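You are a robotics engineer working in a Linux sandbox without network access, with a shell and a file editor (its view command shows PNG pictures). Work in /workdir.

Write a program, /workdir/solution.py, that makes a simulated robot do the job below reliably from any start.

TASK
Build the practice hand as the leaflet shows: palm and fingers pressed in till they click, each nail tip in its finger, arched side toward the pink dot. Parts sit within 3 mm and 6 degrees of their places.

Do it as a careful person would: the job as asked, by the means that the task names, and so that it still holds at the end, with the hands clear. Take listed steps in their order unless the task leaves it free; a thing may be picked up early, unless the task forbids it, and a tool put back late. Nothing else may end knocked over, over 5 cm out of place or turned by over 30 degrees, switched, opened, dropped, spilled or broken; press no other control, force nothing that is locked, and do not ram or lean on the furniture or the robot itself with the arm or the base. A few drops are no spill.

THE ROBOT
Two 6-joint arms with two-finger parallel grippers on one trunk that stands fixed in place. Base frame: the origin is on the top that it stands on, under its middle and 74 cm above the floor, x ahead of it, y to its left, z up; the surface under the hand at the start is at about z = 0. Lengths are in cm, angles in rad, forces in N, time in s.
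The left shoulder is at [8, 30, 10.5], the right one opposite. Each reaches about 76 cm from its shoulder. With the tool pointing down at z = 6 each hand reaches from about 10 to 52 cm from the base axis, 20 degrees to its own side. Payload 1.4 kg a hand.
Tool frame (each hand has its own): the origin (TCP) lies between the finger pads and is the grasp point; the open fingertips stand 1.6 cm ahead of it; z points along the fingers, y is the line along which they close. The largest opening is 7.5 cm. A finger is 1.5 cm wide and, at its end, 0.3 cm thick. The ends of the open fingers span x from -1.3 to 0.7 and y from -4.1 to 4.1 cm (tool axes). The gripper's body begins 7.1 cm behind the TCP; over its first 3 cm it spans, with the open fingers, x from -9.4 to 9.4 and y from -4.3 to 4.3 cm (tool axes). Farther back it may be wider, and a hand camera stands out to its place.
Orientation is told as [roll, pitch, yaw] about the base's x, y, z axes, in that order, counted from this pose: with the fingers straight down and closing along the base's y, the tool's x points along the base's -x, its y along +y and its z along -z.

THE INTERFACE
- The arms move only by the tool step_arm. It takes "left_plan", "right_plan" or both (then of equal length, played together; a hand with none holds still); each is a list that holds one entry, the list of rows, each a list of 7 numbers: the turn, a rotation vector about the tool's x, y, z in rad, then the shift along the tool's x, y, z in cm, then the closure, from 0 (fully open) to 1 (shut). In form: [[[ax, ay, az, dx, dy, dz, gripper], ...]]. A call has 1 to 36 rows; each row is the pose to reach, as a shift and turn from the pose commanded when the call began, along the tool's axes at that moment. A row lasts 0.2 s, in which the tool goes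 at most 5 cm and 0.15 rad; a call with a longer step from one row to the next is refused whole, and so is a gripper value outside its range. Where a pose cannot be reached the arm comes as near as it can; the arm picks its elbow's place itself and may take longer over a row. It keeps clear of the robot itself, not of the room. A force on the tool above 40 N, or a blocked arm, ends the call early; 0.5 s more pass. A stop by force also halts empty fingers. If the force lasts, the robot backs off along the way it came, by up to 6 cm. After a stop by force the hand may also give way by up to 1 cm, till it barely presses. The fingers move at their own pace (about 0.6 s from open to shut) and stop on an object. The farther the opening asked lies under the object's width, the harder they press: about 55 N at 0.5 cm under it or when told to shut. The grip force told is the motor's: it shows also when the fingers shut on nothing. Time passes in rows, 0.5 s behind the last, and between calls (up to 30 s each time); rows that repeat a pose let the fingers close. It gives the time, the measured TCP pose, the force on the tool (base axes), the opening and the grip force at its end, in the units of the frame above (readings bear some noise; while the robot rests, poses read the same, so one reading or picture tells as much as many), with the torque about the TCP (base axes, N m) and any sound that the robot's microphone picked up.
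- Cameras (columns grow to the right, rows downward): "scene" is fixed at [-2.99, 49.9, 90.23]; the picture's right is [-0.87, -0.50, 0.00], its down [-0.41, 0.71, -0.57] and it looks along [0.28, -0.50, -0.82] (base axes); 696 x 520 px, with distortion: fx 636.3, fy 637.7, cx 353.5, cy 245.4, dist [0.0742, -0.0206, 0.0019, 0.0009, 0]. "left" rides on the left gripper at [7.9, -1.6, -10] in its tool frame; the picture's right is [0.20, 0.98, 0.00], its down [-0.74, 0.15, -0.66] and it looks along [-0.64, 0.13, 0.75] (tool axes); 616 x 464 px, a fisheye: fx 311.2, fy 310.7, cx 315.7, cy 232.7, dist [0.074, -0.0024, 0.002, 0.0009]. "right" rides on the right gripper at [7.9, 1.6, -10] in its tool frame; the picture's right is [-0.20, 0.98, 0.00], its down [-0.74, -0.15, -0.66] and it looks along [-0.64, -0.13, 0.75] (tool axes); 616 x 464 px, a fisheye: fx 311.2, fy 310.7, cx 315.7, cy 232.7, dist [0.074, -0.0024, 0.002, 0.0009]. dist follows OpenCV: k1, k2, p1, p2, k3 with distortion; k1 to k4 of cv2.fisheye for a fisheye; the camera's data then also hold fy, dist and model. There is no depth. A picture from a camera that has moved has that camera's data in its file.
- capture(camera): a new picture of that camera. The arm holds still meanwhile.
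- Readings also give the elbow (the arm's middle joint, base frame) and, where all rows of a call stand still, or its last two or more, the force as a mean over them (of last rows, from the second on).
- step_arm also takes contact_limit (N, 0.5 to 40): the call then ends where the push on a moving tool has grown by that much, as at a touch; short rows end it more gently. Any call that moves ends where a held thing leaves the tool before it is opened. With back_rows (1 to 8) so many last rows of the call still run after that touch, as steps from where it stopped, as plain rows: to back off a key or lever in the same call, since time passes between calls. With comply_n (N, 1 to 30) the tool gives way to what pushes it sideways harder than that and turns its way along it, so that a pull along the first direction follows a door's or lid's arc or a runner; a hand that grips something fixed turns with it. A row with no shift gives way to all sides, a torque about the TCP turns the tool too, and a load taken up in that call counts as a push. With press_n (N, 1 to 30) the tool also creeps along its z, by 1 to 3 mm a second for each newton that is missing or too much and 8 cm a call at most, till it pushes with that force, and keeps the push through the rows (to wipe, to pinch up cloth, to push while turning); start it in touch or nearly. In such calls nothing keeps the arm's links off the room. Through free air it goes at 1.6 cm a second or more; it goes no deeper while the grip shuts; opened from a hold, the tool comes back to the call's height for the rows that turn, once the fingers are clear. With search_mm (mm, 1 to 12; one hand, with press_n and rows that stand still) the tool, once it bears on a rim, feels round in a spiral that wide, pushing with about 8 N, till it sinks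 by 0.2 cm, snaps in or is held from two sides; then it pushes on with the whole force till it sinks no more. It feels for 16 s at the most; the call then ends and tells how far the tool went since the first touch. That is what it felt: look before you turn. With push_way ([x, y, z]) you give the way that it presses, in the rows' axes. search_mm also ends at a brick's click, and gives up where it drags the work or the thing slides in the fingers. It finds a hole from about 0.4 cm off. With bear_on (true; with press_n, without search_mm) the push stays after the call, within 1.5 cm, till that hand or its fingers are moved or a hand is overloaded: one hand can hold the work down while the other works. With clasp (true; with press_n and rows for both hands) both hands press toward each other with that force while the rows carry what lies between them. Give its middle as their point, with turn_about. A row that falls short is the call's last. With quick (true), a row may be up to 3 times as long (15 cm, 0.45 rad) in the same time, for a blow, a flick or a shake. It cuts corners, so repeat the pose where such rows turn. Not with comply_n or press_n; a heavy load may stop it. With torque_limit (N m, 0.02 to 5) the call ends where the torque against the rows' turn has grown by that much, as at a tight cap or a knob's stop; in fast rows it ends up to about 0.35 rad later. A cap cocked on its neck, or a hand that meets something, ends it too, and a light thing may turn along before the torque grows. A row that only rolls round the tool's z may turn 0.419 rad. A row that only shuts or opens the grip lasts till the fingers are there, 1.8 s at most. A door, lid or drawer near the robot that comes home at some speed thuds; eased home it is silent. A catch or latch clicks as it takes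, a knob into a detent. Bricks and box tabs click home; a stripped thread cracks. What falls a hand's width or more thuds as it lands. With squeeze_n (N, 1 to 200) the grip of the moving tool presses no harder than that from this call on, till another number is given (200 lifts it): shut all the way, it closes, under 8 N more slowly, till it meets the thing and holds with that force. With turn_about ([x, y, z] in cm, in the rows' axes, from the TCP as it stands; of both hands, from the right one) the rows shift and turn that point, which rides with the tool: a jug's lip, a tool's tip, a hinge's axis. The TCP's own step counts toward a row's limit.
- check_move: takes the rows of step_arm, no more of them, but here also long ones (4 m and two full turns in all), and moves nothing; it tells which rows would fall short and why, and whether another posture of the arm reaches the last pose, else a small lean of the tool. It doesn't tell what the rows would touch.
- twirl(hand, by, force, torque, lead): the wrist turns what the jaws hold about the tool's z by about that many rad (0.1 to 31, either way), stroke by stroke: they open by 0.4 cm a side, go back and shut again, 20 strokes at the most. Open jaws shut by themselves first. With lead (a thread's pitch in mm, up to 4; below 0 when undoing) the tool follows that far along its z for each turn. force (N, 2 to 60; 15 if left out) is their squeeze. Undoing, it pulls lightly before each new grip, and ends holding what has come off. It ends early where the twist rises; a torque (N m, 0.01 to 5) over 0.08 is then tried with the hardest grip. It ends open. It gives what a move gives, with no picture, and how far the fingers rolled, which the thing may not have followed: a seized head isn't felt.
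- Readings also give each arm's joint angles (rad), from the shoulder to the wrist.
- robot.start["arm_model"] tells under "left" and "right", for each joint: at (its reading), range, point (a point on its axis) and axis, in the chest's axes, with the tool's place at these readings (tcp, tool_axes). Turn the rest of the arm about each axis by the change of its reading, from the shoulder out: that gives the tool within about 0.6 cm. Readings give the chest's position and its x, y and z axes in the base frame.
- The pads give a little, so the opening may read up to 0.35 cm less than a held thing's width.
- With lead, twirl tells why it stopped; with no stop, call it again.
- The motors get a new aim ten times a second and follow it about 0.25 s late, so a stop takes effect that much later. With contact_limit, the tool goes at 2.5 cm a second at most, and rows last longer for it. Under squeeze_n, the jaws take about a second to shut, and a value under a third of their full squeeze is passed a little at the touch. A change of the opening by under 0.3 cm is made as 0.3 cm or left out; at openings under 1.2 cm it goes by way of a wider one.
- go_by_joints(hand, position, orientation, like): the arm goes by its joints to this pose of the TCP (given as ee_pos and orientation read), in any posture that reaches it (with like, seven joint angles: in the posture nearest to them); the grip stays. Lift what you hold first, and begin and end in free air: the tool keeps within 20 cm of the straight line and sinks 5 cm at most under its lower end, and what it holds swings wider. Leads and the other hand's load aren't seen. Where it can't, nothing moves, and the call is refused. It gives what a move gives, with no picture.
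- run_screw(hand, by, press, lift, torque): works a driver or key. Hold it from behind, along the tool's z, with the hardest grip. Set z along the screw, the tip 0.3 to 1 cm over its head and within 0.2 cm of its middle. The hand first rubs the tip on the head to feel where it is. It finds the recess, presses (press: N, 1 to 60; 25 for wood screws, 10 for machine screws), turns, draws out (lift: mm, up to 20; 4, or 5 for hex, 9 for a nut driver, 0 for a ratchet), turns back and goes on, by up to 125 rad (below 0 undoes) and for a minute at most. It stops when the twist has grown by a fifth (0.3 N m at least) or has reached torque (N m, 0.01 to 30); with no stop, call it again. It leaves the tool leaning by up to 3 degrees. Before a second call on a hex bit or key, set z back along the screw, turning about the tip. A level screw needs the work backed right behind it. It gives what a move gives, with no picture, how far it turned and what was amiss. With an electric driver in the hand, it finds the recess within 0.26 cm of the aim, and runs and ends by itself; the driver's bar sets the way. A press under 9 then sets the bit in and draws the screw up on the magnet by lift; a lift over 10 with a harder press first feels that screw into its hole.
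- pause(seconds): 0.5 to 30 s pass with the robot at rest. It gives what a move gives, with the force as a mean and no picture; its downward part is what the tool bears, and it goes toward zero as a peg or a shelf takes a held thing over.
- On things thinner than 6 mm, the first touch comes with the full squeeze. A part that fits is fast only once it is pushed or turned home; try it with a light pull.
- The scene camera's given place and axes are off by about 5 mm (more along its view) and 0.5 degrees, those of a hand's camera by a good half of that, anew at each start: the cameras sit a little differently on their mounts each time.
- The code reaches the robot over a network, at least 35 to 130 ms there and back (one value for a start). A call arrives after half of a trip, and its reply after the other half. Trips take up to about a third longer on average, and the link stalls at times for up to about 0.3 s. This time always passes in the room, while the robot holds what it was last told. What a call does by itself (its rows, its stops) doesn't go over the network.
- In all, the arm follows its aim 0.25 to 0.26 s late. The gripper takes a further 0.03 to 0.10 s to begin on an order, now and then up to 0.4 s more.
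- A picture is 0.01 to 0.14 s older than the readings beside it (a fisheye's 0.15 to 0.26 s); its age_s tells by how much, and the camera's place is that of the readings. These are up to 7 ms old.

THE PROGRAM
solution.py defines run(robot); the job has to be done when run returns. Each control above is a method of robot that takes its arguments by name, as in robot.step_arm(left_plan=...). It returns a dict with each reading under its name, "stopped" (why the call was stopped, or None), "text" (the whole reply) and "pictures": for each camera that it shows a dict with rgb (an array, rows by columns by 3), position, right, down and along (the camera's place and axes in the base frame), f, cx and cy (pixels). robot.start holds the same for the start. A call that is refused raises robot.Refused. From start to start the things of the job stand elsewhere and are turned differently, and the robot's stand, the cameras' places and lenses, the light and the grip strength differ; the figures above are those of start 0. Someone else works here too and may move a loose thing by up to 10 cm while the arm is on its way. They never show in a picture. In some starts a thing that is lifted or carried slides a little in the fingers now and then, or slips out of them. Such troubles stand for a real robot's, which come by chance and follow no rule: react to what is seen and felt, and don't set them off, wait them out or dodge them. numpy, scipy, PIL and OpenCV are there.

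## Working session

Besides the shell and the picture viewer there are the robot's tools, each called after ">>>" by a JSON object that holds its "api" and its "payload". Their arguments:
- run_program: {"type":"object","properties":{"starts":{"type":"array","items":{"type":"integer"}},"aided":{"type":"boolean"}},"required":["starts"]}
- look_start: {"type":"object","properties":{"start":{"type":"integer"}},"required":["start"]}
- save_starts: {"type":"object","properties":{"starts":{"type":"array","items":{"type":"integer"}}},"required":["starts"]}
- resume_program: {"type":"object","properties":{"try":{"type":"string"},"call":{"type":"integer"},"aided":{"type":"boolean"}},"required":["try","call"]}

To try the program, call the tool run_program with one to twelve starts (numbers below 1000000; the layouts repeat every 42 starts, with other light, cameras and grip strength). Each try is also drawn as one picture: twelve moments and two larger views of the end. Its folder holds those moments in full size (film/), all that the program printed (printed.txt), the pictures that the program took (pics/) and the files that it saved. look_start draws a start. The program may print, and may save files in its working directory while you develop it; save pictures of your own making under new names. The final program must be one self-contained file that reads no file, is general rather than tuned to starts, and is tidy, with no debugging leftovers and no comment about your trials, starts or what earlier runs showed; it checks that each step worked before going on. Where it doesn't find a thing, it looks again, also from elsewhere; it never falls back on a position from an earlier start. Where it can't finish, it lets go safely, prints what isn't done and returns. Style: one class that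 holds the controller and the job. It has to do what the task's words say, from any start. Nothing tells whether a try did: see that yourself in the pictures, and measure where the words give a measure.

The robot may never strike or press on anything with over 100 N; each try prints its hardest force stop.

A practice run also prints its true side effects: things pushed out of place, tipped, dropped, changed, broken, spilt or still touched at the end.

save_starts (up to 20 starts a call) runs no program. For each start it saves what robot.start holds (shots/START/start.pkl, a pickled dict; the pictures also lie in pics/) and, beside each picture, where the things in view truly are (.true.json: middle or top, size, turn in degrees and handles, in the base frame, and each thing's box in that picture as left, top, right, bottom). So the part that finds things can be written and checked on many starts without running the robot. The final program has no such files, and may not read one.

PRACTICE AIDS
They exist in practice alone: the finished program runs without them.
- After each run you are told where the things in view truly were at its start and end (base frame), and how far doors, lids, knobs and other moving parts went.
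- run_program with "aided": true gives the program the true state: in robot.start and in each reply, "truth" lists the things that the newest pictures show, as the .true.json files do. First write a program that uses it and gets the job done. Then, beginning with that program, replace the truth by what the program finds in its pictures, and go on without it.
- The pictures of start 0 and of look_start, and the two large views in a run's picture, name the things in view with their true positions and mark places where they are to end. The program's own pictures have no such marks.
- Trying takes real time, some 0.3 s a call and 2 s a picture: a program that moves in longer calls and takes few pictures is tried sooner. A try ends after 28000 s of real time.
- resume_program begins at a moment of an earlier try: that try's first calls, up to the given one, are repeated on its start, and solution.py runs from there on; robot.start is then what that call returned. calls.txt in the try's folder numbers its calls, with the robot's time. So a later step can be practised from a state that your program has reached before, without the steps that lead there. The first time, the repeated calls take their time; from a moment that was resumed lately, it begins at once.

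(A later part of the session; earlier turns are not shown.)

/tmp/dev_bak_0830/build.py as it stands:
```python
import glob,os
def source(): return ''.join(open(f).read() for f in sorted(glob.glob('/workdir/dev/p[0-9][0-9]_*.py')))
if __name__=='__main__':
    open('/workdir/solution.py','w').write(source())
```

```bash
cd /workdir/dev; cat p55_look.py p57_find.py
```

```text
    # ------------------------------------------------------------ looking

    def balance(self, pic):
        """Sets a camera's white from the green of the table."""
        x, y = grid(np.arange(5.0, 55), np.arange(-45.0, 55))
        pixels = project(pic, app(inv(self.where(self.cameras[pic["name"]])), np.c_[x, y, 0 * x]))
        colours = sample(cv2.blur(pic["rgb"].astype(np.float32), (5, 5)), pixels[None, in_picture(pic, pixels)])[0]
        colours = colours[colours[:, 1] > 0.6 * np.percentile(colours[:, 1], 90)]
        redness = chroma(colours)[:, 0]
        table = np.median(colours[redness < np.percentile(redness, 10) + 0.06], 0)
        red, yellow = TONES[TABLE]
        self.gains[pic["name"]] = (124 * np.exp([red, 0, red / 2 - yellow]) - 4) / table

    def calibrate_cameras(self):
        """Finds how each hand's camera sits from its own jaws, at two openings."""
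        for closure in (0.5, 0.0):
            for arm in self.arms.values():
                arm.closure = closure
            self.play({hand: [arm.aim] * 5 for hand, arm in self.arms.items()})
            for hand, arm in self.arms.items():
                pic = self.capture(hand)
                for _ in range(2):
                    self.accept(self.match([pic], [arm]))

    def share_seen(self, arm, eyes, points, hiding):
        """For camera poses, the share of the points that neither the gripper nor the given balls hide."""
        local, pic = app(inv(eyes), points), self.lenses[arm.name]
        seen = in_picture(pic, project(pic, local), 20) & ~behind_balls(local, carried(inv(eyes), hiding))
        for opening in (arm.opening - 0.8, arm.opening + 0.8):
            ahead = depth(unit(local).reshape(-1, 3), gripper_mesh(opening), inv(self.cameras[arm.name].T))
            seen &= ahead.reshape(seen.shape) > norm(local)
        return seen.mean(-1)

    def viewpoints(self, arm, points, reach, dips, ignore=(), partner=None, count=4000):
        """Free postures whose camera looks at some points: joints, camera poses and the share seen."""
        heading, dip, roll, far, x, y = self.rng.uniform([-np.pi, dips[0], -np.pi, reach[0], -0.15, -0.25],
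                                                         [np.pi, dips[1], np.pi, reach[1], 0.5, 0.25], (count, 6)).T
        R = rz(heading) @ ry(dip + np.pi / 2) @ rz(roll)
        eyes = pose(R @ rx(-x) @ ry(y), points.mean(0) - far[:, None] * R[:, :, 2])
        q = self.joints_for(arm, eyes @ inv(self.cameras[arm.name].T))
        k = np.flatnonzero(margin(q) > 0.08)[:400]
        k = k[self.room(arm, q[k], partner=None if partner is None else np.vstack(partner)) > 2.5][:150] if len(k) else k
        if not len(k):
            return q[k], eyes[k], far[k]
        other = self.other(arm)
        hiding = [carried(self.where(t), t.kind.balls) for t in self.found() if not any(t is i for i in ignore)]
        hiding = np.vstack(hiding + [self.arm_balls(other, other.q) if partner is None else partner[1]])
        hiding = hiding[norm(hiding[:, :3] - points.mean(0)) < reach[1] + 4]
        return q[k], eyes[k], self.share_seen(arm, eyes[k], points, hiding)

    def settle(self):
        self.read(self.robot.pause(seconds=0.6))

    def watch(self, arm, points, reach, dips, ignore=(), partner=None, prefer=None):
        """Takes an arm's camera to where it sees some points well; prefer(ways) rates the sides to look from."""
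        q, eyes, share = self.viewpoints(arm, points, reach, dips, ignore, partner, 8000)
        ways = eyes[:, :3, 3] - points.mean(0)
        merit = 3 * share - 0.06 * norm(ways) - 0.1 * norm(q - arm.q) + (prefer(unit(ways)) if prefer else 0)
        for k in np.argsort(-merit)[:4]:
            if share[k] > 0.5:
                way = self.route(arm, q[k])
                if way is not None:
                    return self.follow({arm.name: way})
        return False

    @staticmethod
    def quality(fit, *bodies):
        """How well the outlines of bodies lie on edges, from 0 to 1; a short outline counts for less."""
        items = [item for item in fit.items if any(item.body is body for body in bodies)]
        return sum(item.score * item.count for item in items) / (6 + sum(item.count for item in items))

    def explain(self, pics, body, about, story, start):
        """Fits pictures under one story of what has moved, beginning from a change of the estimate."""
        self.loosen(body, story.doubt)
        for thing in about:
            if thing.parent is None and thing is not body:
                self.loosen(thing, story.nudged * np.array([1, 1, 0, 0, 0, 0.2]))
        for pic in pics:
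            offsets = self.arms[pic["name"]].slot.start + np.arange(6)
            self.spread[offsets, offsets] += story.astray ** 2
        self.correct(start)
        fit = self.match(pics, [body, *about], start)
        flaws = sum(max(0.7 - item.score, 0) * min(item.count / 150, 1) for item in fit.items)
        merit = self.quality(fit, body) - 0.5 * flaws - story.price - 0.0015 * fit.strain
        return SimpleNamespace(merit=merit, fit=fit, story=story, change=start + fit.change, memory=self.memory())

    def recognise(self, pics, body, about, doubt, wider=()):
        """Takes in what pictures show of a body and those about it.

        It may have moved as far as `doubt` says. While that fits badly, less likely stories are tried: the
        things about it were nudged, the arms are astray, or one of the `wider` doubts holds.
        """
        def story(doubt, price, nudged=0.0, astray=0.0, scatter=0.0):
            return SimpleNamespace(doubt=doubt, price=price, nudged=nudged, astray=astray, scatter=scatter)

        self.snapshot(pics, body, about, doubt, wider)  # DEV
        stories = [story(0.03 * doubt, 0), story(doubt, 0.015), story(doubt, 0.03, 0.25), None, story(doubt, 0.03, astray=0.008),
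                   story(doubt, 0.05, 1.0), story(doubt, 0.05, astray=0.025), story(doubt, 0.015, scatter=1), None]
        for k, wide in enumerate(wider):
            stories += [story(wide, 0.04, scatter=1)] + [None] * (k % 2)
        memory, best = self.memory(), None
        for attempt, told in enumerate(stories):
            start = np.zeros(len(self.spread)) if told else best.change.copy()
            start[body.slot] += self.rng.multivariate_normal(np.zeros(6), (told or best.story).doubt) * (told.scatter if told else 0.2)
            trial = self.explain(pics, body, about, told or best.story, start)
            self.recall(memory)
            best = trial if best is None or trial.merit > best.merit else best
            if best.merit > (0.62 if attempt < 8 else 0.5) and best.fit.strain < (30 if attempt < 8 else 60):
                break
        self.recall(best.memory)
        self.seen(pics, best.fit, body, f"{attempt}{'n' * (best.story.nudged > 0)}{'a' * (best.story.astray > 0)}")  # DEV
        if self.quality(best.fit, body) < 0.44:
            self.recall(memory)
            return False
        self.accept(best.fit)
        self.fit = best.fit
        return True

    def check_roll(self, part):
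        """Tries a finger that has lain loose at several rolls in the latest pictures; the ledge at its tip tells."""
        if not part.may_have_rolled:
            return
        memory, tried = self.memory(), []
        for roll in np.arange(0, 6, np.pi / (4 if part.parent is None else 2)):
            self.reframe(part, pose(rz(roll)))
            self.loosen(part, [0.01, 0.01, 0.02, 0.005, 0.005, 0.25])
            fit = self.match(self.fit.pics, [part])
            merit = sum(item.count * (item.score - 0.35) for item in fit.items) - ROLL_MARGIN * (roll > 0)
            tried.append(SimpleNamespace(roll=roll, merit=merit, fit=fit, memory=self.memory()))
            self.recall(memory)
        best = max(tried, key=lambda trial: trial.merit)
        print('   roll', [round(t.merit + ROLL_MARGIN - tried[0].merit) for t in tried[1:]])  # DEV
        if best is not tried[0]:
            self.recall(best.memory)
            self.accept(best.fit)
            raise Trouble(f"the {part.name} is turned another way")
        rival = max(trial.merit for trial in tried if np.cos(trial.roll) < 0.1)
        part.may_have_rolled = part.parent is None or best.merit - rival < 3 * ROLL_MARGIN

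    def shows(self, body):
        """Whether the latest pictures leave it open that a body is where it is thought to be."""
        items = [item for item in self.fit.items if item.body is body]
        return sum(item.count for item in items) < 40 or self.quality(self.fit, body) > 0.3

    def study(self, arms, body, about, doubt, wider=()):
        self.settle()
        return self.recognise([self.capture(arm.name) for arm in arms], body, about, doubt, wider)

    def family(self, body):
        """The things that belong with a body: all that stands on the same thing on the table."""
        while body.parent is not None and not self.is_arm(body.parent):
            body = body.parent
        return [thing for thing in self.found() if self.rides_on(thing, body)]

    # ------------------------------------------------------------ finding

    def hidden(self, pic, points, near, support=None):
        """Pixels of points, and which of them are out of sight, far off or over 14 cm from `near`."""
        eye = self.where(self.cameras[pic["name"]])
        balls = [self.arm_balls(arm, arm.q)[:JAW_BALLS if arm.name == pic["name"] else None] for arm in self.arms.values()]
        balls += [carried(self.where(t), t.kind.balls) for t in self.found() if t is not support] + [filled(ROBOT_BODY)]
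        balls = carried(inv(eye), np.vstack(balls) + [0, 0, 0, 0.35]).astype(np.float32)
        local = app(inv(eye), points).astype(np.float32)
        pixels = project(pic, local)
        hidden = ~in_picture(pic, pixels) | (local[:, 2] < 1) | (norm(local) > 2 * eye[2, 3])
        if near is not None:
            hidden |= norm((points - near)[:, :2]) > 14
        if support is not None:
            hidden |= distance(placed(support.kind.prisms, self.where(support))[0], points) > 4
        for k in np.array_split(np.flatnonzero(~hidden), 20):
            hidden[k] = behind_balls(local[k], balls)
        return pixels, hidden

    def flattened(self, pic, near, support):
        """A picture laid flat on the table or on a support's top: the height, the colours and which cells show."""
        level = 0.0 if support is None else 2 * support.kind.prisms[0].half[2]
        pixels, hidden = self.hidden(pic, np.stack(grid(TABLE_X, TABLE_Y, [level]), -1), near, support)
        shape = len(TABLE_X), len(TABLE_Y)
        return level, sample(pic["soft"], pixels.reshape(*shape, 2)), ~hidden.reshape(shape)

    def supports(self):
        return [thing for thing in self.found() if thing.name in SUPPORTS]

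    def lay_found(self, thing, T, far, turned):
        solids = [placed(support.kind.prisms, self.where(support))[0] for support in self.supports()]
        leaning = thing.fell and gap_to_prisms(carried(T, thing.kind.balls), solids) < 0.4
        self.lay(thing, T, far, turned, 0.01 if thing.kind.slot is None else 2.5 * turned, 0.15 if leaning else 0.004)
        thing.may_have_rolled = thing.kind.rolls

    def toward_dot(self, pic, T):
        """Turns a pose of the stand to where its pink dot shows; None if it doesn't."""
        poses = T @ pose(rz(np.radians(range(0, 360, 3))))
        points = app(inv(self.where(self.cameras[pic["name"]])) @ poses, oval(0.5, 0.9, 1.37, 0, -4.42, 8))
        pink = likeness(sample(pic["soft"], project(pic, points)), PINK).mean(1)
        return poses[pink.argmax()] if pink.max() > 0.4 else None

    def search(self, pic, things, near=None):
        """Looks for things on the table in a picture, all over it or within 14 cm of a point.

        Earlier finds vie with the new ones, unless the picture shows their place from near by.
        """
        self.snapshot([pic], things, near, None)  # DEV
        eye, finds = self.where(self.cameras[pic["name"]])[:3, 3], []
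        before = [thing.T if thing.parent is None else None for thing in things]
        for thing in things:
            thing.T, thing.sure = None, False
        maps = [self.flattened(pic, near, support) for support in [None] + self.supports() * any(t.fell for t in things)]
        for thing, last in zip(things, before):
            if last is not None and (near is None or self.hidden(pic, app(last, thing.kind.balls[:, :3]), near)[1].mean() > 0.3):
                finds.append((thing.merit * (near is None), 1.0, thing, last))
            tried = []
            for level, colours, shown in maps if thing.fell else maps[:1]:
                signs = (evidence(colours, thing.kind.tone) * shown).astype(np.float32)
                tried += [(score, shift(0, 0, level) @ T) for score, T in candidates(signs, thing.kind, eye - level * Z)]
            for score, T in [(score, self.toward_dot(pic, T)) for score, T in tried[:3]] if thing.name == "stand" else tried:
                if T is not None:
                    self.lay_found(thing, T, 0.3, 0.12)
                    family = self.family(thing)
                    fit = self.match([pic], family)
                    quality = np.mean([self.quality(fit, thing), self.quality(fit, *family)])
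                    finds.append((score + 2 * quality, quality, thing, T @ nudge(fit.change[thing.slot])))
            thing.T = None
        for merit, quality, thing, T in sorted(finds, key=lambda find: -find[0]):
            taken = [s for other in self.found() for s in placed(other.kind.prisms, self.where(other))]
            if thing.T is None and quality > 0.58 and gap_to_prisms(carried(T, thing.kind.balls), taken) > -0.4:
                self.lay_found(thing, T, 0.4, 0.05)
                thing.merit = merit
        self.searched(pic, things, finds)  # DEV

    def search_leaflet(self, pic):
        """The leaflet is a printed sheet that leans back from an edge with bare table before it."""
        light, green = np.log(pic["soft"].mean(-1) + 15), greenness(pic["soft"])
        printed = cv2.blur((abs(cv2.GaussianBlur(light, (0, 0), 2.5) - light) > 0.1).astype(np.float32), (31, 31))
        signs = np.dstack([(1 - green) * np.clip(15 * printed - 0.3, -0.3, 1) - green, green]).astype(np.float32)
        x, up = grid(np.linspace(-20, 20, 7), [0.8, 4, 9, 15])
        sheet = np.c_[x, np.outer(up, [np.sin(0.47), np.cos(0.47)])]
        border = np.vstack([np.c_[np.linspace(-21, 21, 12), np.full(12, -1.0), np.zeros(12)],
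                            [[x, y, 0] for x in (-22.5, 22.5) for y in (0, 1, 2)]])
        into, best = inv(self.where(self.cameras[pic["name"]])), np.array([54, 0, -np.pi / 2])
        for spans, counts in (([21, 45, 0.9], (29, 37, 25)), ([2, 4, 0.1], (11, 11, 11))):
            places = best + np.stack(grid(*[np.linspace(-span, span, n) for span, n in zip(spans, counts)]), -1)
            poses, scores = pose(rz(places[:, 2]), places * [1, 1, 0]), 0
            for layer, points in enumerate((sheet, border)):
                pixels = project(pic, app(into @ poses, points))
                scores = scores + (sample(signs, pixels)[..., layer] * in_picture(pic, pixels)).mean(1)
            best = places[scores.argmax()]
        return scores.max(), poses[scores.argmax()]

    def find_leaflet(self):
        best = (0.0, shift(54, -15, 0) @ pose(rz(-np.pi / 2)))
        for arm in [self.arms["right"], self.arms["left"]] * 2:
            points = app(best[1], np.stack(grid([-23, -10, 10, 23], [0], [0, 10]), -1))
            if self.watch(arm, points, (32, 48), (0.3, 0.9), prefer=lambda ways: -ways @ best[1][:3, 1]):
                self.settle()
                pic = self.capture(arm.name)
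                best = max(best, self.search_leaflet(pic), key=lambda find: find[0])
                self.leaflet_seen(pic, best)  # DEV
            self.park(arm)
            if best[0] > 1.6:
                break
        if best[0] > 1.2:
            self.lay(self.things["leaflet"], best[1], 1.0, 0.04)
            self.unseen = [s for s in self.unseen if s is not LEAFLET_ZONE]

    def look_at(self, points, reach, dips, ignore=(), prefer=None):
        """A picture of some points by the nearest free hand that can see them; None if none can."""
        for arm in sorted(self.arms.values(), key=lambda arm: norm(points.mean(0) - shoulder(arm.name))):
            if arm.held is None:
                self.park(self.other(arm))
                self.ready_jaws(arm, max(arm.opening, 3.0))
                if self.watch(arm, points, reach, dips, ignore, prefer=prefer):
                    self.settle()
                    return self.capture(arm.name)
        return None

    def hunt(self, things, first):
        """Looks over the table from one place after another, beginning near a point, till things are found."""
        spots = sorted(np.stack(grid([14.0, 34, 54], [-36.0, -12, 12, 36], [0]), -1), key=lambda spot: norm(spot - first))
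        for spot in [first * [1, 1, 0]] + spots * 2:
            missing = [thing for thing in things if thing.T is None]
            pic = missing and self.look_at(spot + oval(10, 10, 0, count=8), (26, 36), (0.8, 1.5))
            missing += [t for t in self.found() if t.parent is None and not t.sure and t.kind.tone != GREY
                        and any(t.kind.tone == lost.kind.tone for lost in missing)]
            for group in ([t for t in missing if not t.kind.holds], [t for t in missing if t.kind.holds]):
                if pic and group:
                    self.search(pic, group)

    def locate(self, part):
        """Makes sure of a part's place from near by, and hunts for it if it isn't there."""
        def there(pic):
            return (self.is_found(part) and (part is root or self.recognise([pic], root, self.family(root), SLIGHT))
                    and self.recognise([pic], part, self.family(part), SLIGHT, [JARRED] * 12 * (part is not root)))

        for attempt in range(6):
            root = part.parent or part
            if not self.is_found(root):
                self.hunt([root], root.last)
            if not self.is_found(root):
                break
            root.last = self.where(root)[:3, 3]
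            pic = self.look_at(app(self.where(part), part.kind.balls[:, :3]), (16, 24 + 3 * attempt),
                               (0.6, 1.4) if part is root else (0.35, 0.8), self.family(part))
            if pic is None:
                continue
            if part is root or not there(pic):
                twins = [t for t in self.found() if t.parent is None and t is not root and t.kind.slot is not None]
                self.search(pic, [root] + twins * (root.kind.slot is not None), root.last)
                if not there(pic):
                    if attempt >= 2 and part is not root and self.is_found(part):
                        self.lose(part)
                    continue
            root.sure = True
            return self.check_roll(part)
        raise Trouble(f"the {part.name} wasn't found", 5)

    def calibrate_arm(self, arm):
        """Learns an arm's errors by looking at the stand from several sides."""
        stand, sides = self.things["stand"], []
        for _ in range(9):
            points = app(self.where(stand), np.vstack([oval(6, 6, 1, count=8), [[0, 0, 7], [0, -4.4, 1.5]]]))
            if len(sides) < 5 and self.watch(arm, points, (20, 30), (0.5, 1.4), [stand], prefer=lambda ways: 2 * np.min(
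                    [norm(ways - side) for side in sides or [-Z]], 0)):
                self.settle()
                pic = self.capture(arm.name)
                self.snapshot([pic], stand, [], 'cal'); self.shots += 1  # DEV
                fit = self.match([pic], [stand])
                self.correct(fit.change)
                again = self.match([pic], [stand], fit.change)
                print('   cal', arm.name, '%.2f %.0f' % (self.quality(again, stand), again.strain))  # DEV
                if self.quality(again, stand) > 0.6:
                    self.accept(again)
                    sides.append(unit(self.where(self.cameras[arm.name])[:3, 3] - points.mean(0)))
                else:
                    self.correct(-fit.change)
        self.park(arm)

    def survey(self):
        """Calibrates the cameras and the arms, and finds all the things."""
        for hand in SIDE:
            self.balance(self.develop(hand, self.lenses[hand]))
        self.follow({hand: np.vstack([self.line(arm, shift(-3, 0, 5) @ self.where(arm)), self.rest_postures(arm)[0]])
                     for hand, arm in self.arms.items()})
        self.calibrate_cameras()
        stand = self.things["stand"]
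        self.hunt([stand], np.array([32.0, 8, 0]))
        if stand.T is None:
            raise Trouble("the stand wasn't found")
        self.lay(stand, stand.T, 2.5, 0.08)
        self.unseen = [LOW_THINGS, LEAFLET_ZONE, *placed([BACK_WALL], stand.T)]
        for arm in self.arms.values():
            self.park(self.other(arm))
            self.calibrate_arm(arm)
        stand.sure = True
        self.find_leaflet()
        self.hunt([thing for thing in self.things.values() if thing.parent is None and thing.name != "leaflet"], stand.T[:3, 3])
        self.unseen = [s for s in self.unseen if s is not LOW_THINGS]
```

```bash
cd /workdir/dev; cat build.py dev.py whole.py provoke.py; cat lib.py ed.py; cat blind.py | head -80
```

```text
import glob
def source():
    s=''.join(open(f).read() for f in sorted(glob.glob('/workdir/dev/p[0-9][0-9]_*.py')))
    return ''.join(l for l in s.splitlines(True) if not l.rstrip().endswith('# DEV'))
if __name__=='__main__':
    open('/workdir/solution.py','w').write(source())
from lib import *
from truth import truth
def truth_things(tr):
    "name -> world pose, in my frames"
    out={}; R=lambda t:rz(t['yaw']*d2r); med=[]
    for t in tr:
        n=t['name']; c=np.array(t['centre'],float); flat=pose(R(t),[c[0],c[1],0])
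        if n=='hand stand': out['stand']=flat
        elif 'leaflet' in n: out['leaflet']=flat@shift(0,-9.65,0)
        elif 'rack' in n or n=='wrist piece': out[n]=flat
        elif n=='wrist cuff': out['cuff']=flat
        elif n=='palm': out[n]=pose(R(t)@rx(1.655),c)@shift(1.3,0,-4)
        elif n=='thumb': out[n]=pose(R(t)@rx(86*d2r)@rz(.18),c)@shift(.55,0,-2.2)
        elif n=='short finger': out[n]=pose(R(t)@rx(-np.pi/2),c)@shift(0,0,-2.2)
        elif 'nail' in n and 'tip rack' not in out: out['tip rack']=flat@shift(-3.4*(list(NAIL_TONES).index(n.split()[0])-2),0,0)
    return out
KID={id(k):n for n,k in KINDS.items()}
class Pick(pickle.Pickler):
    def persistent_id(s,o): return KID.get(id(o))
class Unpick(pickle.Unpickler):
    def persistent_load(s,n): return KINDS[n]
def snap(run,n,cls=None):
    d,P,args=Unpick(open(rundir(run)+f'/s{int(n):03d}.pkl','rb')).load(); cls=cls or Quiet; s=cls.__new__(cls); vars(s).update(d); s.snapping=False
    for t in s.things.values(): vars(t).setdefault('missed',0)
    pics=[s.develop(p['name'],dict(p,rgb=cv2.imdecode(p['png'],1))) for p in P]; s.lenses={h:pics[0] for h in SIDE}; return s,pics,args
class Counter:
    def __init__(s,robot,n=0): s.r=robot; s.n=n; s.start=robot.start; s.Refused=robot.Refused; s.true={}
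    def __getattr__(s,k):
        f=getattr(s.r,k)
        def g(**kw):
            s.n+=1; r=f(**kw)
            for n in {t['name'] for t in r.get('truth') or ()}: s.true[n]=[t for t in r['truth'] if t['name']==n]
            new={x:r[x] for x in r if x not in s.start and x not in('truth','pictures','text','taken') and 'mean' not in x and 'joints allow' not in x and 'so far' not in x}
            if new or r.get('stopped'): print('      !',s.n,k,r.get('stopped'),new)
            return r
        return g
class Dev(HandBuilder):
    n=0
    def save_pic(s,pic,tag,**kw):
        d={k:v for k,v in pic.items() if k not in('soft','items','balls')}; cam=s.cameras[pic['name']]
        d.update(tag=tag,eye=s.where(cam),mount=cam.T,gains=s.gains[pic['name']],arms={h:dict(q=a.q,aim=a.aim,opening=a.opening,T=s.where(a)) for h,a in s.arms.items()},things={t.name:s.where(t) for t in s.found()},time=s.reply['time'],**kw)
        pickle.dump(d,open(f'p{s.n:03d}.pkl','wb')); s.n+=1
    shots=0
    def snapshot(s,pics,*args):
        if pics[0] is None or not s.snapping: return
        d={k:v for k,v in vars(s).items() if k not in('robot','fit','lenses','reply')}
        P=[dict({k:v for k,v in p.items() if k not in('soft','items','balls','rgb')},png=cv2.imencode('.png',p['rgb'])[1]) for p in pics]
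        with open(f's{s.shots+1:03d}.pkl','wb') as f: Pick(f).dump((d,P,args))
    snapping=True
    def seen(s,pics,fit,body,attempt):
        q=s.quality(fit,body); s.shots+=1
        print(f'      look {s.shots} {body.name[:6]} q{q:.2f} try{attempt} strain {fit.strain:.0f}',' '.join(f'{i.pic["name"][0]}:{i.body.name[:4]}{i.score*100:.0f}/{i.count}' for i in fit.items if i.count>15))
        ims=[]
        for p in pics:
            c=project(p,app(inv(s.where(s.cameras[p['name']]))@s.where(body),body.kind.mesh.corners)); m=(c.max(0)+c.min(0))/2; r=max((c.max(0)-c.min(0)).max()*0.6,55)
            m=np.clip(m,r if r<230 else 230,[616-min(r,230),464-min(r,230)])
            ims.append(draw(p,fit.items,400,np.r_[m-r,m+r],f'{s.shots} {p["name"]}',rad=10))
        cv2.imwrite(f'l{s.shots:03d}.jpg',sheet(ims,2))
    def overlay(s,pic,text):
        s.shots+=1; items=[i for i in s.stage(pic) if not s.is_arm(i.body)]; cv2.imwrite(f'l{s.shots:03d}.jpg',draw(pic,items,616,[0,0,616,464],f'{s.shots} {text}',rad=8))
    def searched(s,pic,things,finds):
        s.overlay(pic,'search'); out=[]
        for t in things:
            f=sorted([x[:2] for x in finds if x[2] is t])[::-1]
            if f: out.append(t.name[:5]+('+' if t.T is not None else '-')+','.join('%.1f/%.0f'%(a,b*100) for a,b in f[:2]))
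        print(f'      search {s.shots}',' '.join(out))
    def leaflet_seen(s,pic,best):
        t=s.things['leaflet']; t.T=best[1]; s.overlay(pic,'leaflet'); t.T=None; print(f'      leaflet {s.shots} {best[0]:.2f}')
    def compare(s,tr):
        W=truth_things(tr); out=[]
        for n,t in s.things.items():
            if t.parent is not None: continue
            if t.T is None: out.append(n[:5]+':LOST')
            elif n in W:
                c=t.kind.mesh.corners.mean(0); out.append('%s:%.1f,%.0f'%(n[:5],norm(app(t.T,c)-app(W[n],c)),min(norm(rlog((inv(W[n])@t.T@M)[:3,:3])) for M in t.kind.turns)/d2r))
        print('errors',' '.join(out))
    def from_truth(s,tr):
        W=truth_things(tr)
        s.unseen=[]
        for n,k in KINDS.items():
            if n in W: s.lay(s.things[n],W[n],0.3,0.04)
        for n,(rack,T) in RACKED.items():
            if rack in W: s.put(s.things[n],s.things[rack],T,IN_SEAT)
    def checkpoint(s,tag):
        d={k:v for k,v in vars(s).items() if k not in('robot','fit')}; d['calls']=s.robot.n; f=open(f'c_{tag.replace(" ","_")}.pkl','wb'); Pick(f).dump(d); f.close(); print(f'== checkpoint {tag}: call {s.robot.n} t={s.reply["time"]:.0f}',flush=True)
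        if tag=='survey': s.compare(truth(start_no()%42))
        elif tag in SEATS and s.robot.true: print('   TRUE',tag,s.true_offset(tag),'stand',s.robot.true['hand stand'][0]['centre'][:2],s.robot.true['hand stand'][0]['yaw'])
    def true_offset(s,n,raw=False):
        T=truth_things(s.robot.true['hand stand'])['stand']; name={'cuff':'wrist cuff','index finger':'medium finger','ring finger':'medium finger','middle finger':'long finger'}.get(n,n+' tip'*('nail' in n))
        seat=lambda n: np.eye(4) if n=='stand' else seat(SEATS[n].base)@SEATS[n].T
        c=KINDS[n].mesh.corners; c=app(seat(n),(c.max(0)+c.min(0))/2)
        if name not in s.robot.true: return '?'
        t=min(s.robot.true[name],key=lambda t:norm(app(inv(T),t['centre'])-c)); yaw=t['yaw']-s.robot.true['hand stand'][0]['yaw']
        v=np.r_[10*(app(inv(T),t['centre'])-c),(yaw+90)%180-90 if n in('cuff','wrist piece') else (yaw+180)%360-180,min(t['tilt'],180-t['tilt']) if n in('cuff','wrist piece') else t['tilt']]
        return v if raw else '%.0f,%.0f,%.0f/%.0f/%.0f'%tuple(v)
    def verdict(s):
        s.robot.capture(camera='scene'); print(' END',' '.join(n[:3]+':'+s.true_offset(n) for n in SEATS))
        V={n:s.true_offset(n,True) for n in SEATS}; print('ODD',' '.join(n[:3]+':'+s.true_offset(n) for n,v in V.items() if isinstance(v,str) or norm(v[:3])>1.9 or abs(v[3])>3 or v[4]>1))
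    @classmethod
    def restore(c,robot,run,tag):
        s=c.__new__(c); d=Unpick(open(rundir(run)+f'/c_{tag.replace(" ","_")}.pkl','rb')).load(); s.robot=Counter(robot,d.pop('calls')); vars(s).update(d)
        for t in s.things.values(): t.kind=KINDS[t.name]
        return s
class Quiet(Dev):
    def seen(s,pics,fit,body,attempt): s.last=(s.quality(fit,body),attempt,fit)
    def searched(s,pic,things,finds): s.finds=finds
def start_no(): return int(os.getcwd().split('start')[-1])
def quiet(f,keep=14):
    "full log to log.txt, only the gist to stdout"
    import contextlib,traceback
    with open('log.txt','w',buffering=1) as o, contextlib.redirect_stdout(o):
        try: f()
        except Exception: traceback.print_exc(file=o)
    L=open('log.txt').read().splitlines()
    print('\n'.join([l[:110] for l in L if not l.startswith((' ','==','pick','held','errors','shove','R '))][-keep:]))
import sys; sys.path.insert(0,'/workdir/dev')
from dev import *
def job(robot):
    s=Dev(Counter(robot)); s.build(); s.verdict()
def run(robot):
    quiet(lambda: job(robot),8)
import sys; sys.path.insert(0,'/workdir/dev')
from dev import *
class P(Dev):
    done=()
    def release(s,arm,opening):
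        p=arm.held
        if p is not None and 'nail' in p.name and p.parent is s.things[SEATS[p.name].base] and p.name not in s.done:
            s.done+=(p.name,); d=s.seat_pose(p)[:3,:3]@[0,0.2,0.2]; print('   provoke')
            s.follow({arm.name:s.line(arm,shift(*d)@s.where(arm))},0.12,learn=False); s.settle()
        super().release(arm,opening)
    def judge(s,pics,part,h):
        super().judge(pics,part,h)
        if 'nail' in part.name: print('   TRUTH',part.name,s.true_offset(part.name),'home',part.home)
def job(robot):
    s=P(Counter(robot)); s.build(); s.verdict()
def run(robot):
    quiet(lambda: job(robot),8)
import os; os.environ["OMP_NUM_THREADS"]=os.environ["OPENBLAS_NUM_THREADS"]="1"
# dev: everything of the final program plus helpers
import glob,pickle,time,sys,os
import linecache
_src=''.join(open(f).read() for f in sorted(glob.glob('/workdir/dev/p[0-9][0-9]_*.py')))
linecache.cache['all']=(len(_src),None,_src.splitlines(True),'all'); exec(compile(_src,'all','exec'))
np.set_printoptions(precision=3,suppress=True,linewidth=200)
NS=SimpleNamespace; d2r=np.pi/180
def rundir(run): return sorted(glob.glob(f"/workdir/runs/{run}*"),key=len)[0]
def load(run,i): return pickle.load(open(rundir(run)+f'/p{i:03d}.pkl','rb'))
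def sheet(ims,cols):
    h=max(i.shape[0] for i in ims); w=max(i.shape[1] for i in ims); rows=-(-len(ims)//cols); S=np.zeros((rows*h,cols*w,3),np.uint8)
    for k,i in enumerate(ims): S[k//cols*h:k//cols*h+i.shape[0],k%cols*w:k%cols*w+i.shape[1]]=i
    return S
def show(ims,cols,name='a'): cv2.imwrite(f'/workdir/out/{name}.png',sheet(ims,cols))
def draw(pic,items=(),size=400,box=None,text='',pad=12,dots=True,rad=12):
    im=(255*(pic['rgb'][:,:,::-1]/255.)**0.75).astype(np.uint8); P=[]
    for it in items:
        if it.pic is not pic and it.pic['rgb'] is not pic['rgb']: continue
        if hasattr(it,'points') and len(it.points.point): P.append((project(pic,app(it.T,it.points.local)),misfit(it,0.8)[1]))
        elif not hasattr(it,'points'):
            p=seen_outline(it,2.5); P.append((p.pixel,np.full(len(p.pixel),-1)))
    if box is None:
        uv=np.vstack([p for p,_ in P]) if P and sum(len(p) for p,_ in P) else np.array([[0,0],[im.shape[1],im.shape[0]]]); box=np.r_[uv.min(0)-pad,uv.max(0)+pad]
    box=np.clip(np.array(box).astype(int),0,[im.shape[1],im.shape[0]]*2); sc=size/max(box[2]-box[0],box[3]-box[1],1)
    im=cv2.resize(im[box[1]:box[3],box[0]:box[2]],None,fx=sc,fy=sc,interpolation=cv2.INTER_CUBIC)
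    for uv,w in P if dots else ():
        for p,a in zip(uv,w): cv2.circle(im,tuple(np.rint(((p-box[:2]+.5)*sc-.5)*16).astype(int)),rad,(0,255,0) if a>0.5 else (0,0,255) if a>=0 else (255,255,0),-1,cv2.LINE_AA,4)
    im=im[::-1,::-1].copy() if pic['model']=='fisheye' else im
    cv2.putText(im,text,(3,14),0,0.45,(0,255,255),1); return im
def fmt(x): return '(%5.1f %5.1f %5.1f|%4.1f %4.1f %4.1f)'%(*(x[:3]*10),*(x[3:]/d2r))
def camera_pose(pic):
    return pose(rexp(rlog(np.transpose([pic["right"], pic["down"], pic["along"]]))), pic["position"])


def sub(f,a,b,n=1):
    f='/workdir/dev/'+f; s=open(f).read(); assert s.count(a)>=1,(f,a); open(f,'w').write(s.replace(a,b) if n==0 else s.replace(a,b,n))
def cut(f,a,b,new):
    "replace from the start of a up to the start of b (None: the end)"
    f='/workdir/dev/'+f; s=open(f).read(); i=s.index(a); j=len(s) if b is None else s.index(b,i); open(f,'w').write(s[:i]+new+s[j:])
from dev import *
from mock import Mock
import io,contextlib
class Blind(Dev):
    "perfect arms and eyes: tests planning only"
    def setup(s,n):
        s.from_truth(truth(n)); s.t=0; s.width=0; s.notes=[]; s.unseen=placed([BACK_WALL],s.things['stand'].T)
        for a in s.arms.values(): a.q=a.aim=s.rest_postures(a)[0]; a.synced=True; a.friction*=1e-6; a.error*=0
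        for t in s.things.values(): t.sure=True
    def play(s,aims,**o):
        for h,rows in aims.items():
            a=s.arms[h]; rows=s.short_rows(a,rows); a.q=a.aim=rows[-1]; s.t+=0.2*len(rows)+.5
            if margin(rows).min()<-0.01 and 'squeeze_n' not in o: s.notes.append('LIMIT%.2f'%margin(rows).min())
            a.opening=FULL_OPENING*(1-a.closure) if a.closure<1 else s.width
        return True
    def follow(s,ways,pace=1.0,hold=2,learn=True): return super().follow(ways,pace,hold,False)
    def grasp(s,arm,part,hold): s.width=hold.width if arm.held is None else arm.opening; return super().grasp(arm,part,hold)
    def settle(s): s.t+=.6
    def capture(s,n): s.t+=2; return None
    def recognise(s,*a,**k): return True
    def shows(s,*a): return True
    def check_roll(s,p): pass
    def locate(s,p): p.sure=True
    def match(s,*a): return NS(items=[])
    def press(s,*a): s.sounds=['snap']
    def watch(s,arm,*a,**k):
        r=super().watch(arm,*a,**k)
        if not r: s.notes.append('noeye')
        return r
    def hand_over(s,*a): s.notes.append('H'); return super().hand_over(*a)
    def push_home(s,*a): s.width=0; return super().push_home(*a)
    def shove(s,*a): s.width=0; s.notes.append('S'); return super().shove(*a)
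    def lay_down(s,*a): s.notes.append('L'); return super().lay_down(*a)
    def insert(s,arm):
        s.notes.append('%s%.1f'%(arm.name[0]+'E'*(arm.hold.cost==3),s.place_costs(arm,arm.held,[s.present_hold(arm)]).min())); return super().insert(arm)
    def advance(s,p):
        try: super().advance(p)
        except Trouble as e:
            s.notes.append('<'+str(e)[:22]+'>')
            if sum(n[0]=='<' for n in s.notes)>2: raise RuntimeError('x')
            raise
if __name__=='__main__':
  for n in map(int,sys.argv[1:]):
    s=Blind(Mock(n)); s.setup(n); out=[]; t0=time.time()
    for step in STEPS:
        for name in step:
            p=s.things[name]; s.notes=[]
            try:
                if not s.is_found(p): raise Trouble('?')
                with contextlib.redirect_stdout(io.StringIO()): s.mount(p)
                if SEATS[name].clicks:
                    c=min(s.push_costs(a,p,p.kind.pushes).min() for a in s.arms.values())
                    if c>2.5: s.notes.append('push%.1f'%c)
            except (Trouble,RuntimeError) as e:
                s.notes.append('FAIL' if s.notes else '?'); s.put(p,s.things[SEATS[name].base],SEATS[name].T,IN_SEAT); s.shunned=[]
                for a in s.arms.values(): a.q=a.aim=s.rest_postures(a)[0]; a.held=None
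            out.append(name[:2]+':'+','.join(s.notes))
    print(n,' '.join(out),'%.0f/%.0f'%(s.t,time.time()-t0),flush=True)
```

```bash
cd /workdir/dev; python build.py; cd ..; python -c "import solution" && wc -l solution.py; grep -n "fmt(\|snapshot\|DEV" solution.py | head
```

```text
2305 solution.py
```

>>> {"api": "run_program", "payload": {"starts": [200,201]}}

```text
start 200: the program ran to its end; ended at 1710 s after 839 calls; force stops 0; side effects: none; picture: runs/039_start200/film.png
truly, at the start (base frame, cm): wrist cuff middle [15.8, 8.0, 0.5], turned -36.0 degrees; wrist piece middle [15.9, 23.5, 1.5], turned -13.0 degrees; yellow nail tip middle [24.5, -19.9, 2.2], turned -74.0 degrees; purple nail tip middle [28.2, -33.0, 2.2], turned -74.0 degrees; teal nail tip middle [25.4, -23.2, 2.2], turned -74.0 degrees; blue nail tip middle [27.3, -29.7, 2.2], turned -74.0 degrees; red nail tip middle [26.4, -26.5, 2.2], turned -74.0 degrees; palm middle [42.2, 17.1, 1.7], turned 101.0 degrees; long finger middle [35.3, -32.7, 5.3], turned -95.0 degrees; medium finger middle [36.4, -20.2, 4.8], turned -95.0 degrees; medium finger middle [35.7, -28.6, 4.8], turned -95.0 degrees; short finger middle [19.0, -1.2, 0.9], turned 139.0 degrees; thumb middle [43.4, -5.0, 0.9], turned -25.0 degrees; finger rack middle [36.1, -24.4, 0.9], turned -95.0 degrees; tip rack middle [26.4, -26.5, 0.7], turned -74.0 degrees; practice hand leaflet middle [59.2, -30.9, 13.3], turned -90.0 degrees
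truly, at the end (base frame, cm): wrist cuff middle [31.0, -5.0, 1.9], turned -89.0 degrees; wrist piece middle [31.0, -5.0, 3.9], turned -90.0 degrees; yellow nail tip middle [30.7, -3.9, 21.1], turned -89.0 degrees; purple nail tip middle [30.7, -1.7, 20.0], turned -89.0 degrees; teal nail tip middle [30.7, -6.1, 20.0], turned -87.0 degrees; blue nail tip middle [30.6, -8.2, 18.5], turned -94.0 degrees; red nail tip middle [30.7, 2.1, 14.7], turned -87.0 degrees; palm middle [31.0, -3.7, 9.4], turned -90.0 degrees; long finger middle [31.0, -3.9, 16.9], turned -90.0 degrees; medium finger middle [31.0, -1.7, 16.4], turned -91.0 degrees; medium finger middle [31.0, -6.1, 16.4], turned -91.0 degrees; short finger middle [31.0, -8.3, 15.6], turned -90.0 degrees; thumb middle [31.0, 1.6, 11.8], turned -88.0 degrees; tip rack middle [26.4, -26.7, 0.7], turned -74.0 degrees; finger rack middle [36.0, -24.4, 0.9], turned -95.0 degrees; practice hand leaflet middle [59.2, -30.9, 13.3], turned -90.0 degrees
The hand is built.

start 201: the program ran to its end; ended at 1363 s after 678 calls; force stops 0; side effects: none; picture: runs/039_start201/film.png
truly, at the start (base frame, cm): wrist cuff middle [26.4, 24.1, 0.5], turned 170.0 degrees; wrist piece middle [44.1, 28.9, 1.5], turned 133.0 degrees; yellow nail tip middle [28.3, -13.0, 2.2], turned -73.0 degrees; purple nail tip middle [32.4, -25.9, 2.2], turned -73.0 degrees; teal nail tip middle [29.3, -16.2, 2.2], turned -73.0 degrees; blue nail tip middle [31.4, -22.7, 2.2], turned -73.0 degrees; red nail tip middle [30.3, -19.4, 2.2], turned -73.0 degrees; palm middle [24.2, 37.2, 1.7], turned 36.0 degrees; long finger middle [47.8, -29.0, 5.3], turned -69.0 degrees; medium finger middle [43.3, -17.2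, 4.8], turned -69.0 degrees; medium finger middle [46.3, -25.1, 4.8], turned -69.0 degrees; short finger middle [27.0, -1.7, 0.9], turned 30.0 degrees; thumb middle [22.0, 11.1, 0.9], turned -106.0 degrees; finger rack middle [44.8, -21.2, 0.9], turned -69.0 degrees; tip rack middle [30.3, -19.4, 0.7], turned -73.0 degrees; hand stand middle [36.0, 5.0, 3.8], turned -90.0 degrees
truly, at the end (base frame, cm): wrist cuff middle [36.0, 5.0, 1.9], turned 90.0 degrees; wrist piece middle [36.0, 5.0, 3.9], turned 91.0 degrees; yellow nail tip middle [35.7, 6.1, 21.1], turned -92.0 degrees; purple nail tip middle [35.6, 8.3, 20.0], turned -88.0 degrees; teal nail tip middle [35.7, 3.9, 20.0], turned -89.0 degrees; blue nail tip middle [35.7, 1.7, 18.5], turned -91.0 degrees; palm middle [36.0, 6.3, 9.4], turned -90.0 degrees; long finger middle [36.0, 6.1, 16.9], turned -91.0 degrees; medium finger middle [36.0, 8.3, 16.4], turned -90.0 degrees; medium finger middle [36.0, 3.9, 16.4], turned -90.0 degrees; short finger middle [36.0, 1.7, 15.6], turned -90.0 degrees; thumb middle [36.0, 11.5, 11.8], turned -89.0 degrees; tip rack middle [30.4, -19.5, 0.7], turned -74.0 degrees; finger rack middle [44.8, -21.1, 0.9], turned -69.0 degrees
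The hand is built.
```

```bash
cd /workdir/dev; cp ../solution.py sol_v2.py
cat ntl.py; python ntl.py 037 | head -70; grep -h " END" ../runs/037*/log.txt ../runs/038*/log.txt | sed 's/cuf.*sho:[^ ]*//'
```

```text
import glob,sys,re,os
for pat in sys.argv[1:]:
  for r in sorted(glob.glob(f'/workdir/runs/{pat}*')):
    L=open(r+'/log.txt').read().splitlines(); pick=None; down=None; sq=''; w=''
    for l in L:
        if l.startswith('pick'): pick=l; sq=''
        if 'grasp width' in l: w=l.split()[2]
        if l.startswith('   down'): down=l[8:]
        if l.startswith('   square'): sq='sq'
        if l.startswith('   released') and pick and 'nail' in pick and down:
            v=[float(x) for x in re.findall(r'-?\d+\.\d',l)]
            n=[float(x) for x in re.findall(r'-?\d+\.\d*',pick.split('tool')[1])]
            print(os.path.basename(r).replace('start',''),pick.split()[1][:3],pick.split()[3][0],w,'z',n[:3],'down',down,sq,'rel',v[1],v[3],'LEAN' if v[3]>2 else ''); down=None
037_105 red l 0.16 z [0.574, 0.0, -0.819] down ( -0.1   0.2   0.2| 0.7  0.1 -0.7)  rel -0.0 -1.7 
037_105 pur l 0.16 z [0.707, 0.0, -0.707] down (  0.1   0.3   0.9| 0.1 -0.1 -0.9)  rel -0.1 -1.1 
037_105 yel l 0.14 z [0.707, 0.0, -0.707] down ( -0.3   0.4  -0.8| 0.3 -1.0 -0.7)  rel 0.1 -0.8 
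037_105 tea r 0.16 z [-0.707, 0.0, -0.707] down ( -0.3  -0.1  -0.3|-0.0  0.5  0.7)  rel -0.2 -0.8 
037_105 blu r 0.16 z [-0.574, 0.0, -0.819] down (  0.3   1.0   0.9| 0.2  0.4  2.9) sq rel 0.0 -0.3 
037_109 red l 0.17 z [0.574, 0.0, -0.819] down ( -0.4   0.4   0.9| 0.7  0.2  0.2)  rel 0.2 -0.3 
037_109 pur r 0.17 z [-0.707, 0.0, -0.707] down ( -0.3   0.0   1.5| 0.3  0.8 -0.0)  rel 0.1 -0.1 
037_109 yel r 0.17 z [-0.707, 0.0, -0.707] down (  0.2  -0.0   0.1|-0.1  0.5  0.7)  rel -0.2 -0.5 
037_109 tea r 0.17 z [-0.707, 0.0, -0.707] down ( -0.1   0.2   0.4|-0.2  0.5  0.6)  rel -0.0 -1.0 
037_109 blu r 0.17 z [-0.643, 0.0, -0.766] down ( -0.0   0.0   0.9|-0.5  0.7  0.7)  rel -0.2 -1.4 
037_112 red l 0.15 z [0.574, 0.0, -0.819] down ( -0.1   0.4  -0.2|-0.4 -0.1 -0.7)  rel 0.2 -0.7 
037_112 pur l 0.15 z [0.643, 0.0, -0.766] down ( -0.3   0.3   0.1| 0.1 -0.5 -0.9)  rel -0.0 -0.9 
037_112 yel r 0.15 z [-0.766, 0.0, -0.643] down ( -0.6   0.2   0.9| 0.5  0.7  1.4) sq rel -0.1 -0.6 
037_112 tea r 0.19 z [-0.643, 0.0, -0.766] down (  0.2   1.9   1.9| 0.8  1.1  8.0) sq rel -0.0 -0.7 
037_112 blu r 0.23 z [-0.643, 0.0, -0.766] down ( -1.1   1.7  -0.5| 0.5  1.4  2.5) sq rel -0.0 -0.1 
037_118 red l 0.88 z [0.0, 0.342, -0.94] down ( -0.4   0.5  -0.2| 0.1 -0.4 -0.0)  rel 0.1 -2.3 
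037_118 pur r 0.26 z [-0.819, 0.0, -0.574] down ( -0.4   0.4   1.9| 0.5  0.4 -0.1)  rel -0.2 -1.4 
037_118 yel l 0.91 z [0.0, 0.643, -0.766] down ( -0.3   0.4   0.0| 0.3 -0.3  0.3)  rel -0.1 -1.7 
037_118 tea r 0.17 z [-0.766, 0.0, -0.643] down ( -0.6   0.1   0.3|-0.0  0.7  0.6)  rel -0.1 -1.4 
037_118 blu r 0.16 z [-0.707, 0.0, -0.707] down ( -0.1   0.1   0.8| 0.6  0.3  1.4) sq rel -0.2 -1.2 
037_125 red l 0.15 z [0.643, 0.0, -0.766] down ( -0.5   0.4  -0.5|-0.0 -0.3 -0.4)  rel 0.2 -0.5 
037_125 pur r 0.9 z [0.0, 0.866, -0.5] down ( -0.3   0.3   0.6| 0.2  0.3 -0.3)  rel 0.1 5.0 LEAN
037_125 yel l 0.12 z [0.707, 0.0, -0.707] down ( -0.3   0.2   0.1| 0.2 -0.1  0.6)  rel -0.1 -1.0 
037_125 tea r 0.15 z [-0.707, 0.0, -0.707] down ( -0.0   0.2   0.6| 0.5 -0.5  2.3) sq rel -0.2 -1.0 
037_125 blu r 0.15 z [-0.574, 0.0, -0.819] down (  0.1   0.2   0.9| 0.4  0.0  1.5) sq rel -0.2 -1.2 
037_86 red l 0.14 z [0.574, 0.0, -0.819] down ( -0.2   0.5   0.6| 0.1 -0.2 -0.1)  rel 0.3 -0.6 
037_86 pur l 0.14 z [0.707, 0.0, -0.707] down ( -0.4   0.3   0.5| 0.4  0.9 -1.0) sq rel -0.0 -0.9 
037_86 yel r 0.14 z [-0.643, 0.0, -0.766] down (  0.1   0.0   1.3| 0.2  0.4  0.7)  rel -0.3 -0.8 
037_86 tea r 0.18 z [-0.643, 0.0, -0.766] down ( -0.6   0.0   0.7| 0.8  1.0  0.3)  rel -0.3 -0.8 
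037_86 blu r 0.14 z [-0.574, 0.0, -0.819] down (  0.0  -0.0   0.7|-0.5  1.4  0.5)  rel -0.2 -1.2 
037_87 red l 0.16 z [0.643, 0.0, -0.766] down ( -0.3   0.5   0.4| 0.3 -0.7  0.1)  rel 0.3 -0.5 
037_87 pur r 0.16 z [-0.643, 0.0, -0.766] down (  0.1   0.4   1.2|-0.2  1.1  0.1)  rel -0.1 -0.7 
037_87 yel r 0.16 z [-0.643, 0.0, -0.766] down (  0.4   0.1   0.4| 0.1  1.1 -0.1)  rel 0.0 -0.2 
037_87 tea r 0.16 z [-0.574, 0.0, -0.819] down ( -0.4  -0.0   1.0|-0.1 -0.0  0.6)  rel -0.4 -2.1 
037_87 blu r 0.14 z [-0.574, 0.0, -0.819] down (  0.0  -0.1   0.2| 0.3  0.7  0.2)  rel -0.3 -1.1 
037_89 red l 0.14 z [0.819, 0.0, -0.574] down (  0.5   0.2  -0.0|-0.2 -0.4 -1.0) sq rel -0.1 -1.7 
037_89 pur r 0.9 z [0.0, 0.5, -0.866] down ( -0.5  -0.1  -0.0| 0.9  0.2 -1.5) sq rel -0.2 -1.2 
037_89 yel l 0.25 z [0.707, 0.0, -0.707] down (  0.5  -0.2  -0.5|-1.8  0.4  0.4)  rel -0.2 -1.5 
037_89 tea r 0.9 z [0.0, 0.766, -0.643] down ( -0.5   0.4  -0.2| 0.6  0.2 -0.0)  rel 0.0 -1.5 
037_89 blu r 0.9 z [0.0, 0.643, -0.766] down (  0.4   0.3  -0.2|-0.2  0.3 -0.5)  rel 0.1 -1.2 
037_92 red l 0.16 z [0.574, 0.0, -0.819] down (  0.1   0.5   0.6| 0.5 -0.4 -0.6)  rel 0.4 -0.4 
037_92 pur l 0.16 z [0.643, 0.0, -0.766] down ( -0.4  -0.1   1.0| 0.6 -0.6 -1.5) sq rel -0.1 -1.2 
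037_92 yel l 0.16 z [0.707, 0.0, -0.707] down ( -0.2   0.1   0.3| 0.3 -0.4 -0.7)  rel 0.1 -0.6 
037_92 tea r 0.22 z [-0.643, 0.0, -0.766] down (  0.1   0.0   0.6|-0.0  0.2  0.8)  rel -0.1 -0.8 
037_92 blu r 0.16 z [-0.5, 0.0, -0.866] down (  0.6   1.6   0.3|-0.2 -0.8 -0.9)  rel -0.1 0.4 
037_93 red l 0.2 z [0.5, 0.0, -0.866] down ( -0.4   0.4   0.1|-0.1  0.2 -0.2)  rel 0.3 -0.4 
037_93 pur l 0.23 z [0.643, 0.0, -0.766] down ( -0.5   0.1  -0.1|-0.4  0.4 -0.8)  rel 0.0 -1.1 
037_93 yel r 0.16 z [-0.643, 0.0, -0.766] down ( -0.3   0.2   1.0| 0.1  0.4  0.9)  rel -0.0 -0.7 
037_93 tea r 0.2 z [-0.643, 0.0, -0.766] down ( -0.5   0.3   2.4| 0.6  0.6  1.5) sq rel -0.2 -0.9 
037_93 blu r 0.16 z [-0.574, 0.0, -0.819] down ( -0.3   0.5   0.1| 0.6  0.3  0.7)  rel 0.3 5.0 LEAN
 END  red:0,1,1/-1/0 pur:-1,1,1/-1/0 yel:-0,0,1/-1/0 tea:-1,-1,1/0/7 blu:-5,-2,5/0/20
 END  red:-0,-1,1/4/0 pur:439,-20,-197/-1/90 yel:125,-106,-188/-32/0 tea:133,-123,-177/-32/0 blu:168,-158,-162/-32/0
 END  red:0,0,1/0/0 pur:0,0,1/-4/0 yel:0,0,1/1/0 tea:-0,0,1/-3/0 blu:0,0,1/2/0
 END  red:0,0,1/4/0 pur:-0,0,1/-1/0 yel:0,0,1/-1/0 tea:0,0,1/-1/0 blu:0,0,1/2/0
 END  red:0,-1,1/0/0 pur:-0,0,1/6/0 yel:0,0,1/0/0 tea:0,0,1/-3/0 blu:0,0,1/3/0
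 END  red:-0,0,1/0/0 pur:-29,-1541,-937/122/90 yel:226,-10,-188/-9/0 tea:238,-16,-177/-9/0 blu:283,-27,-162/-9/0
```

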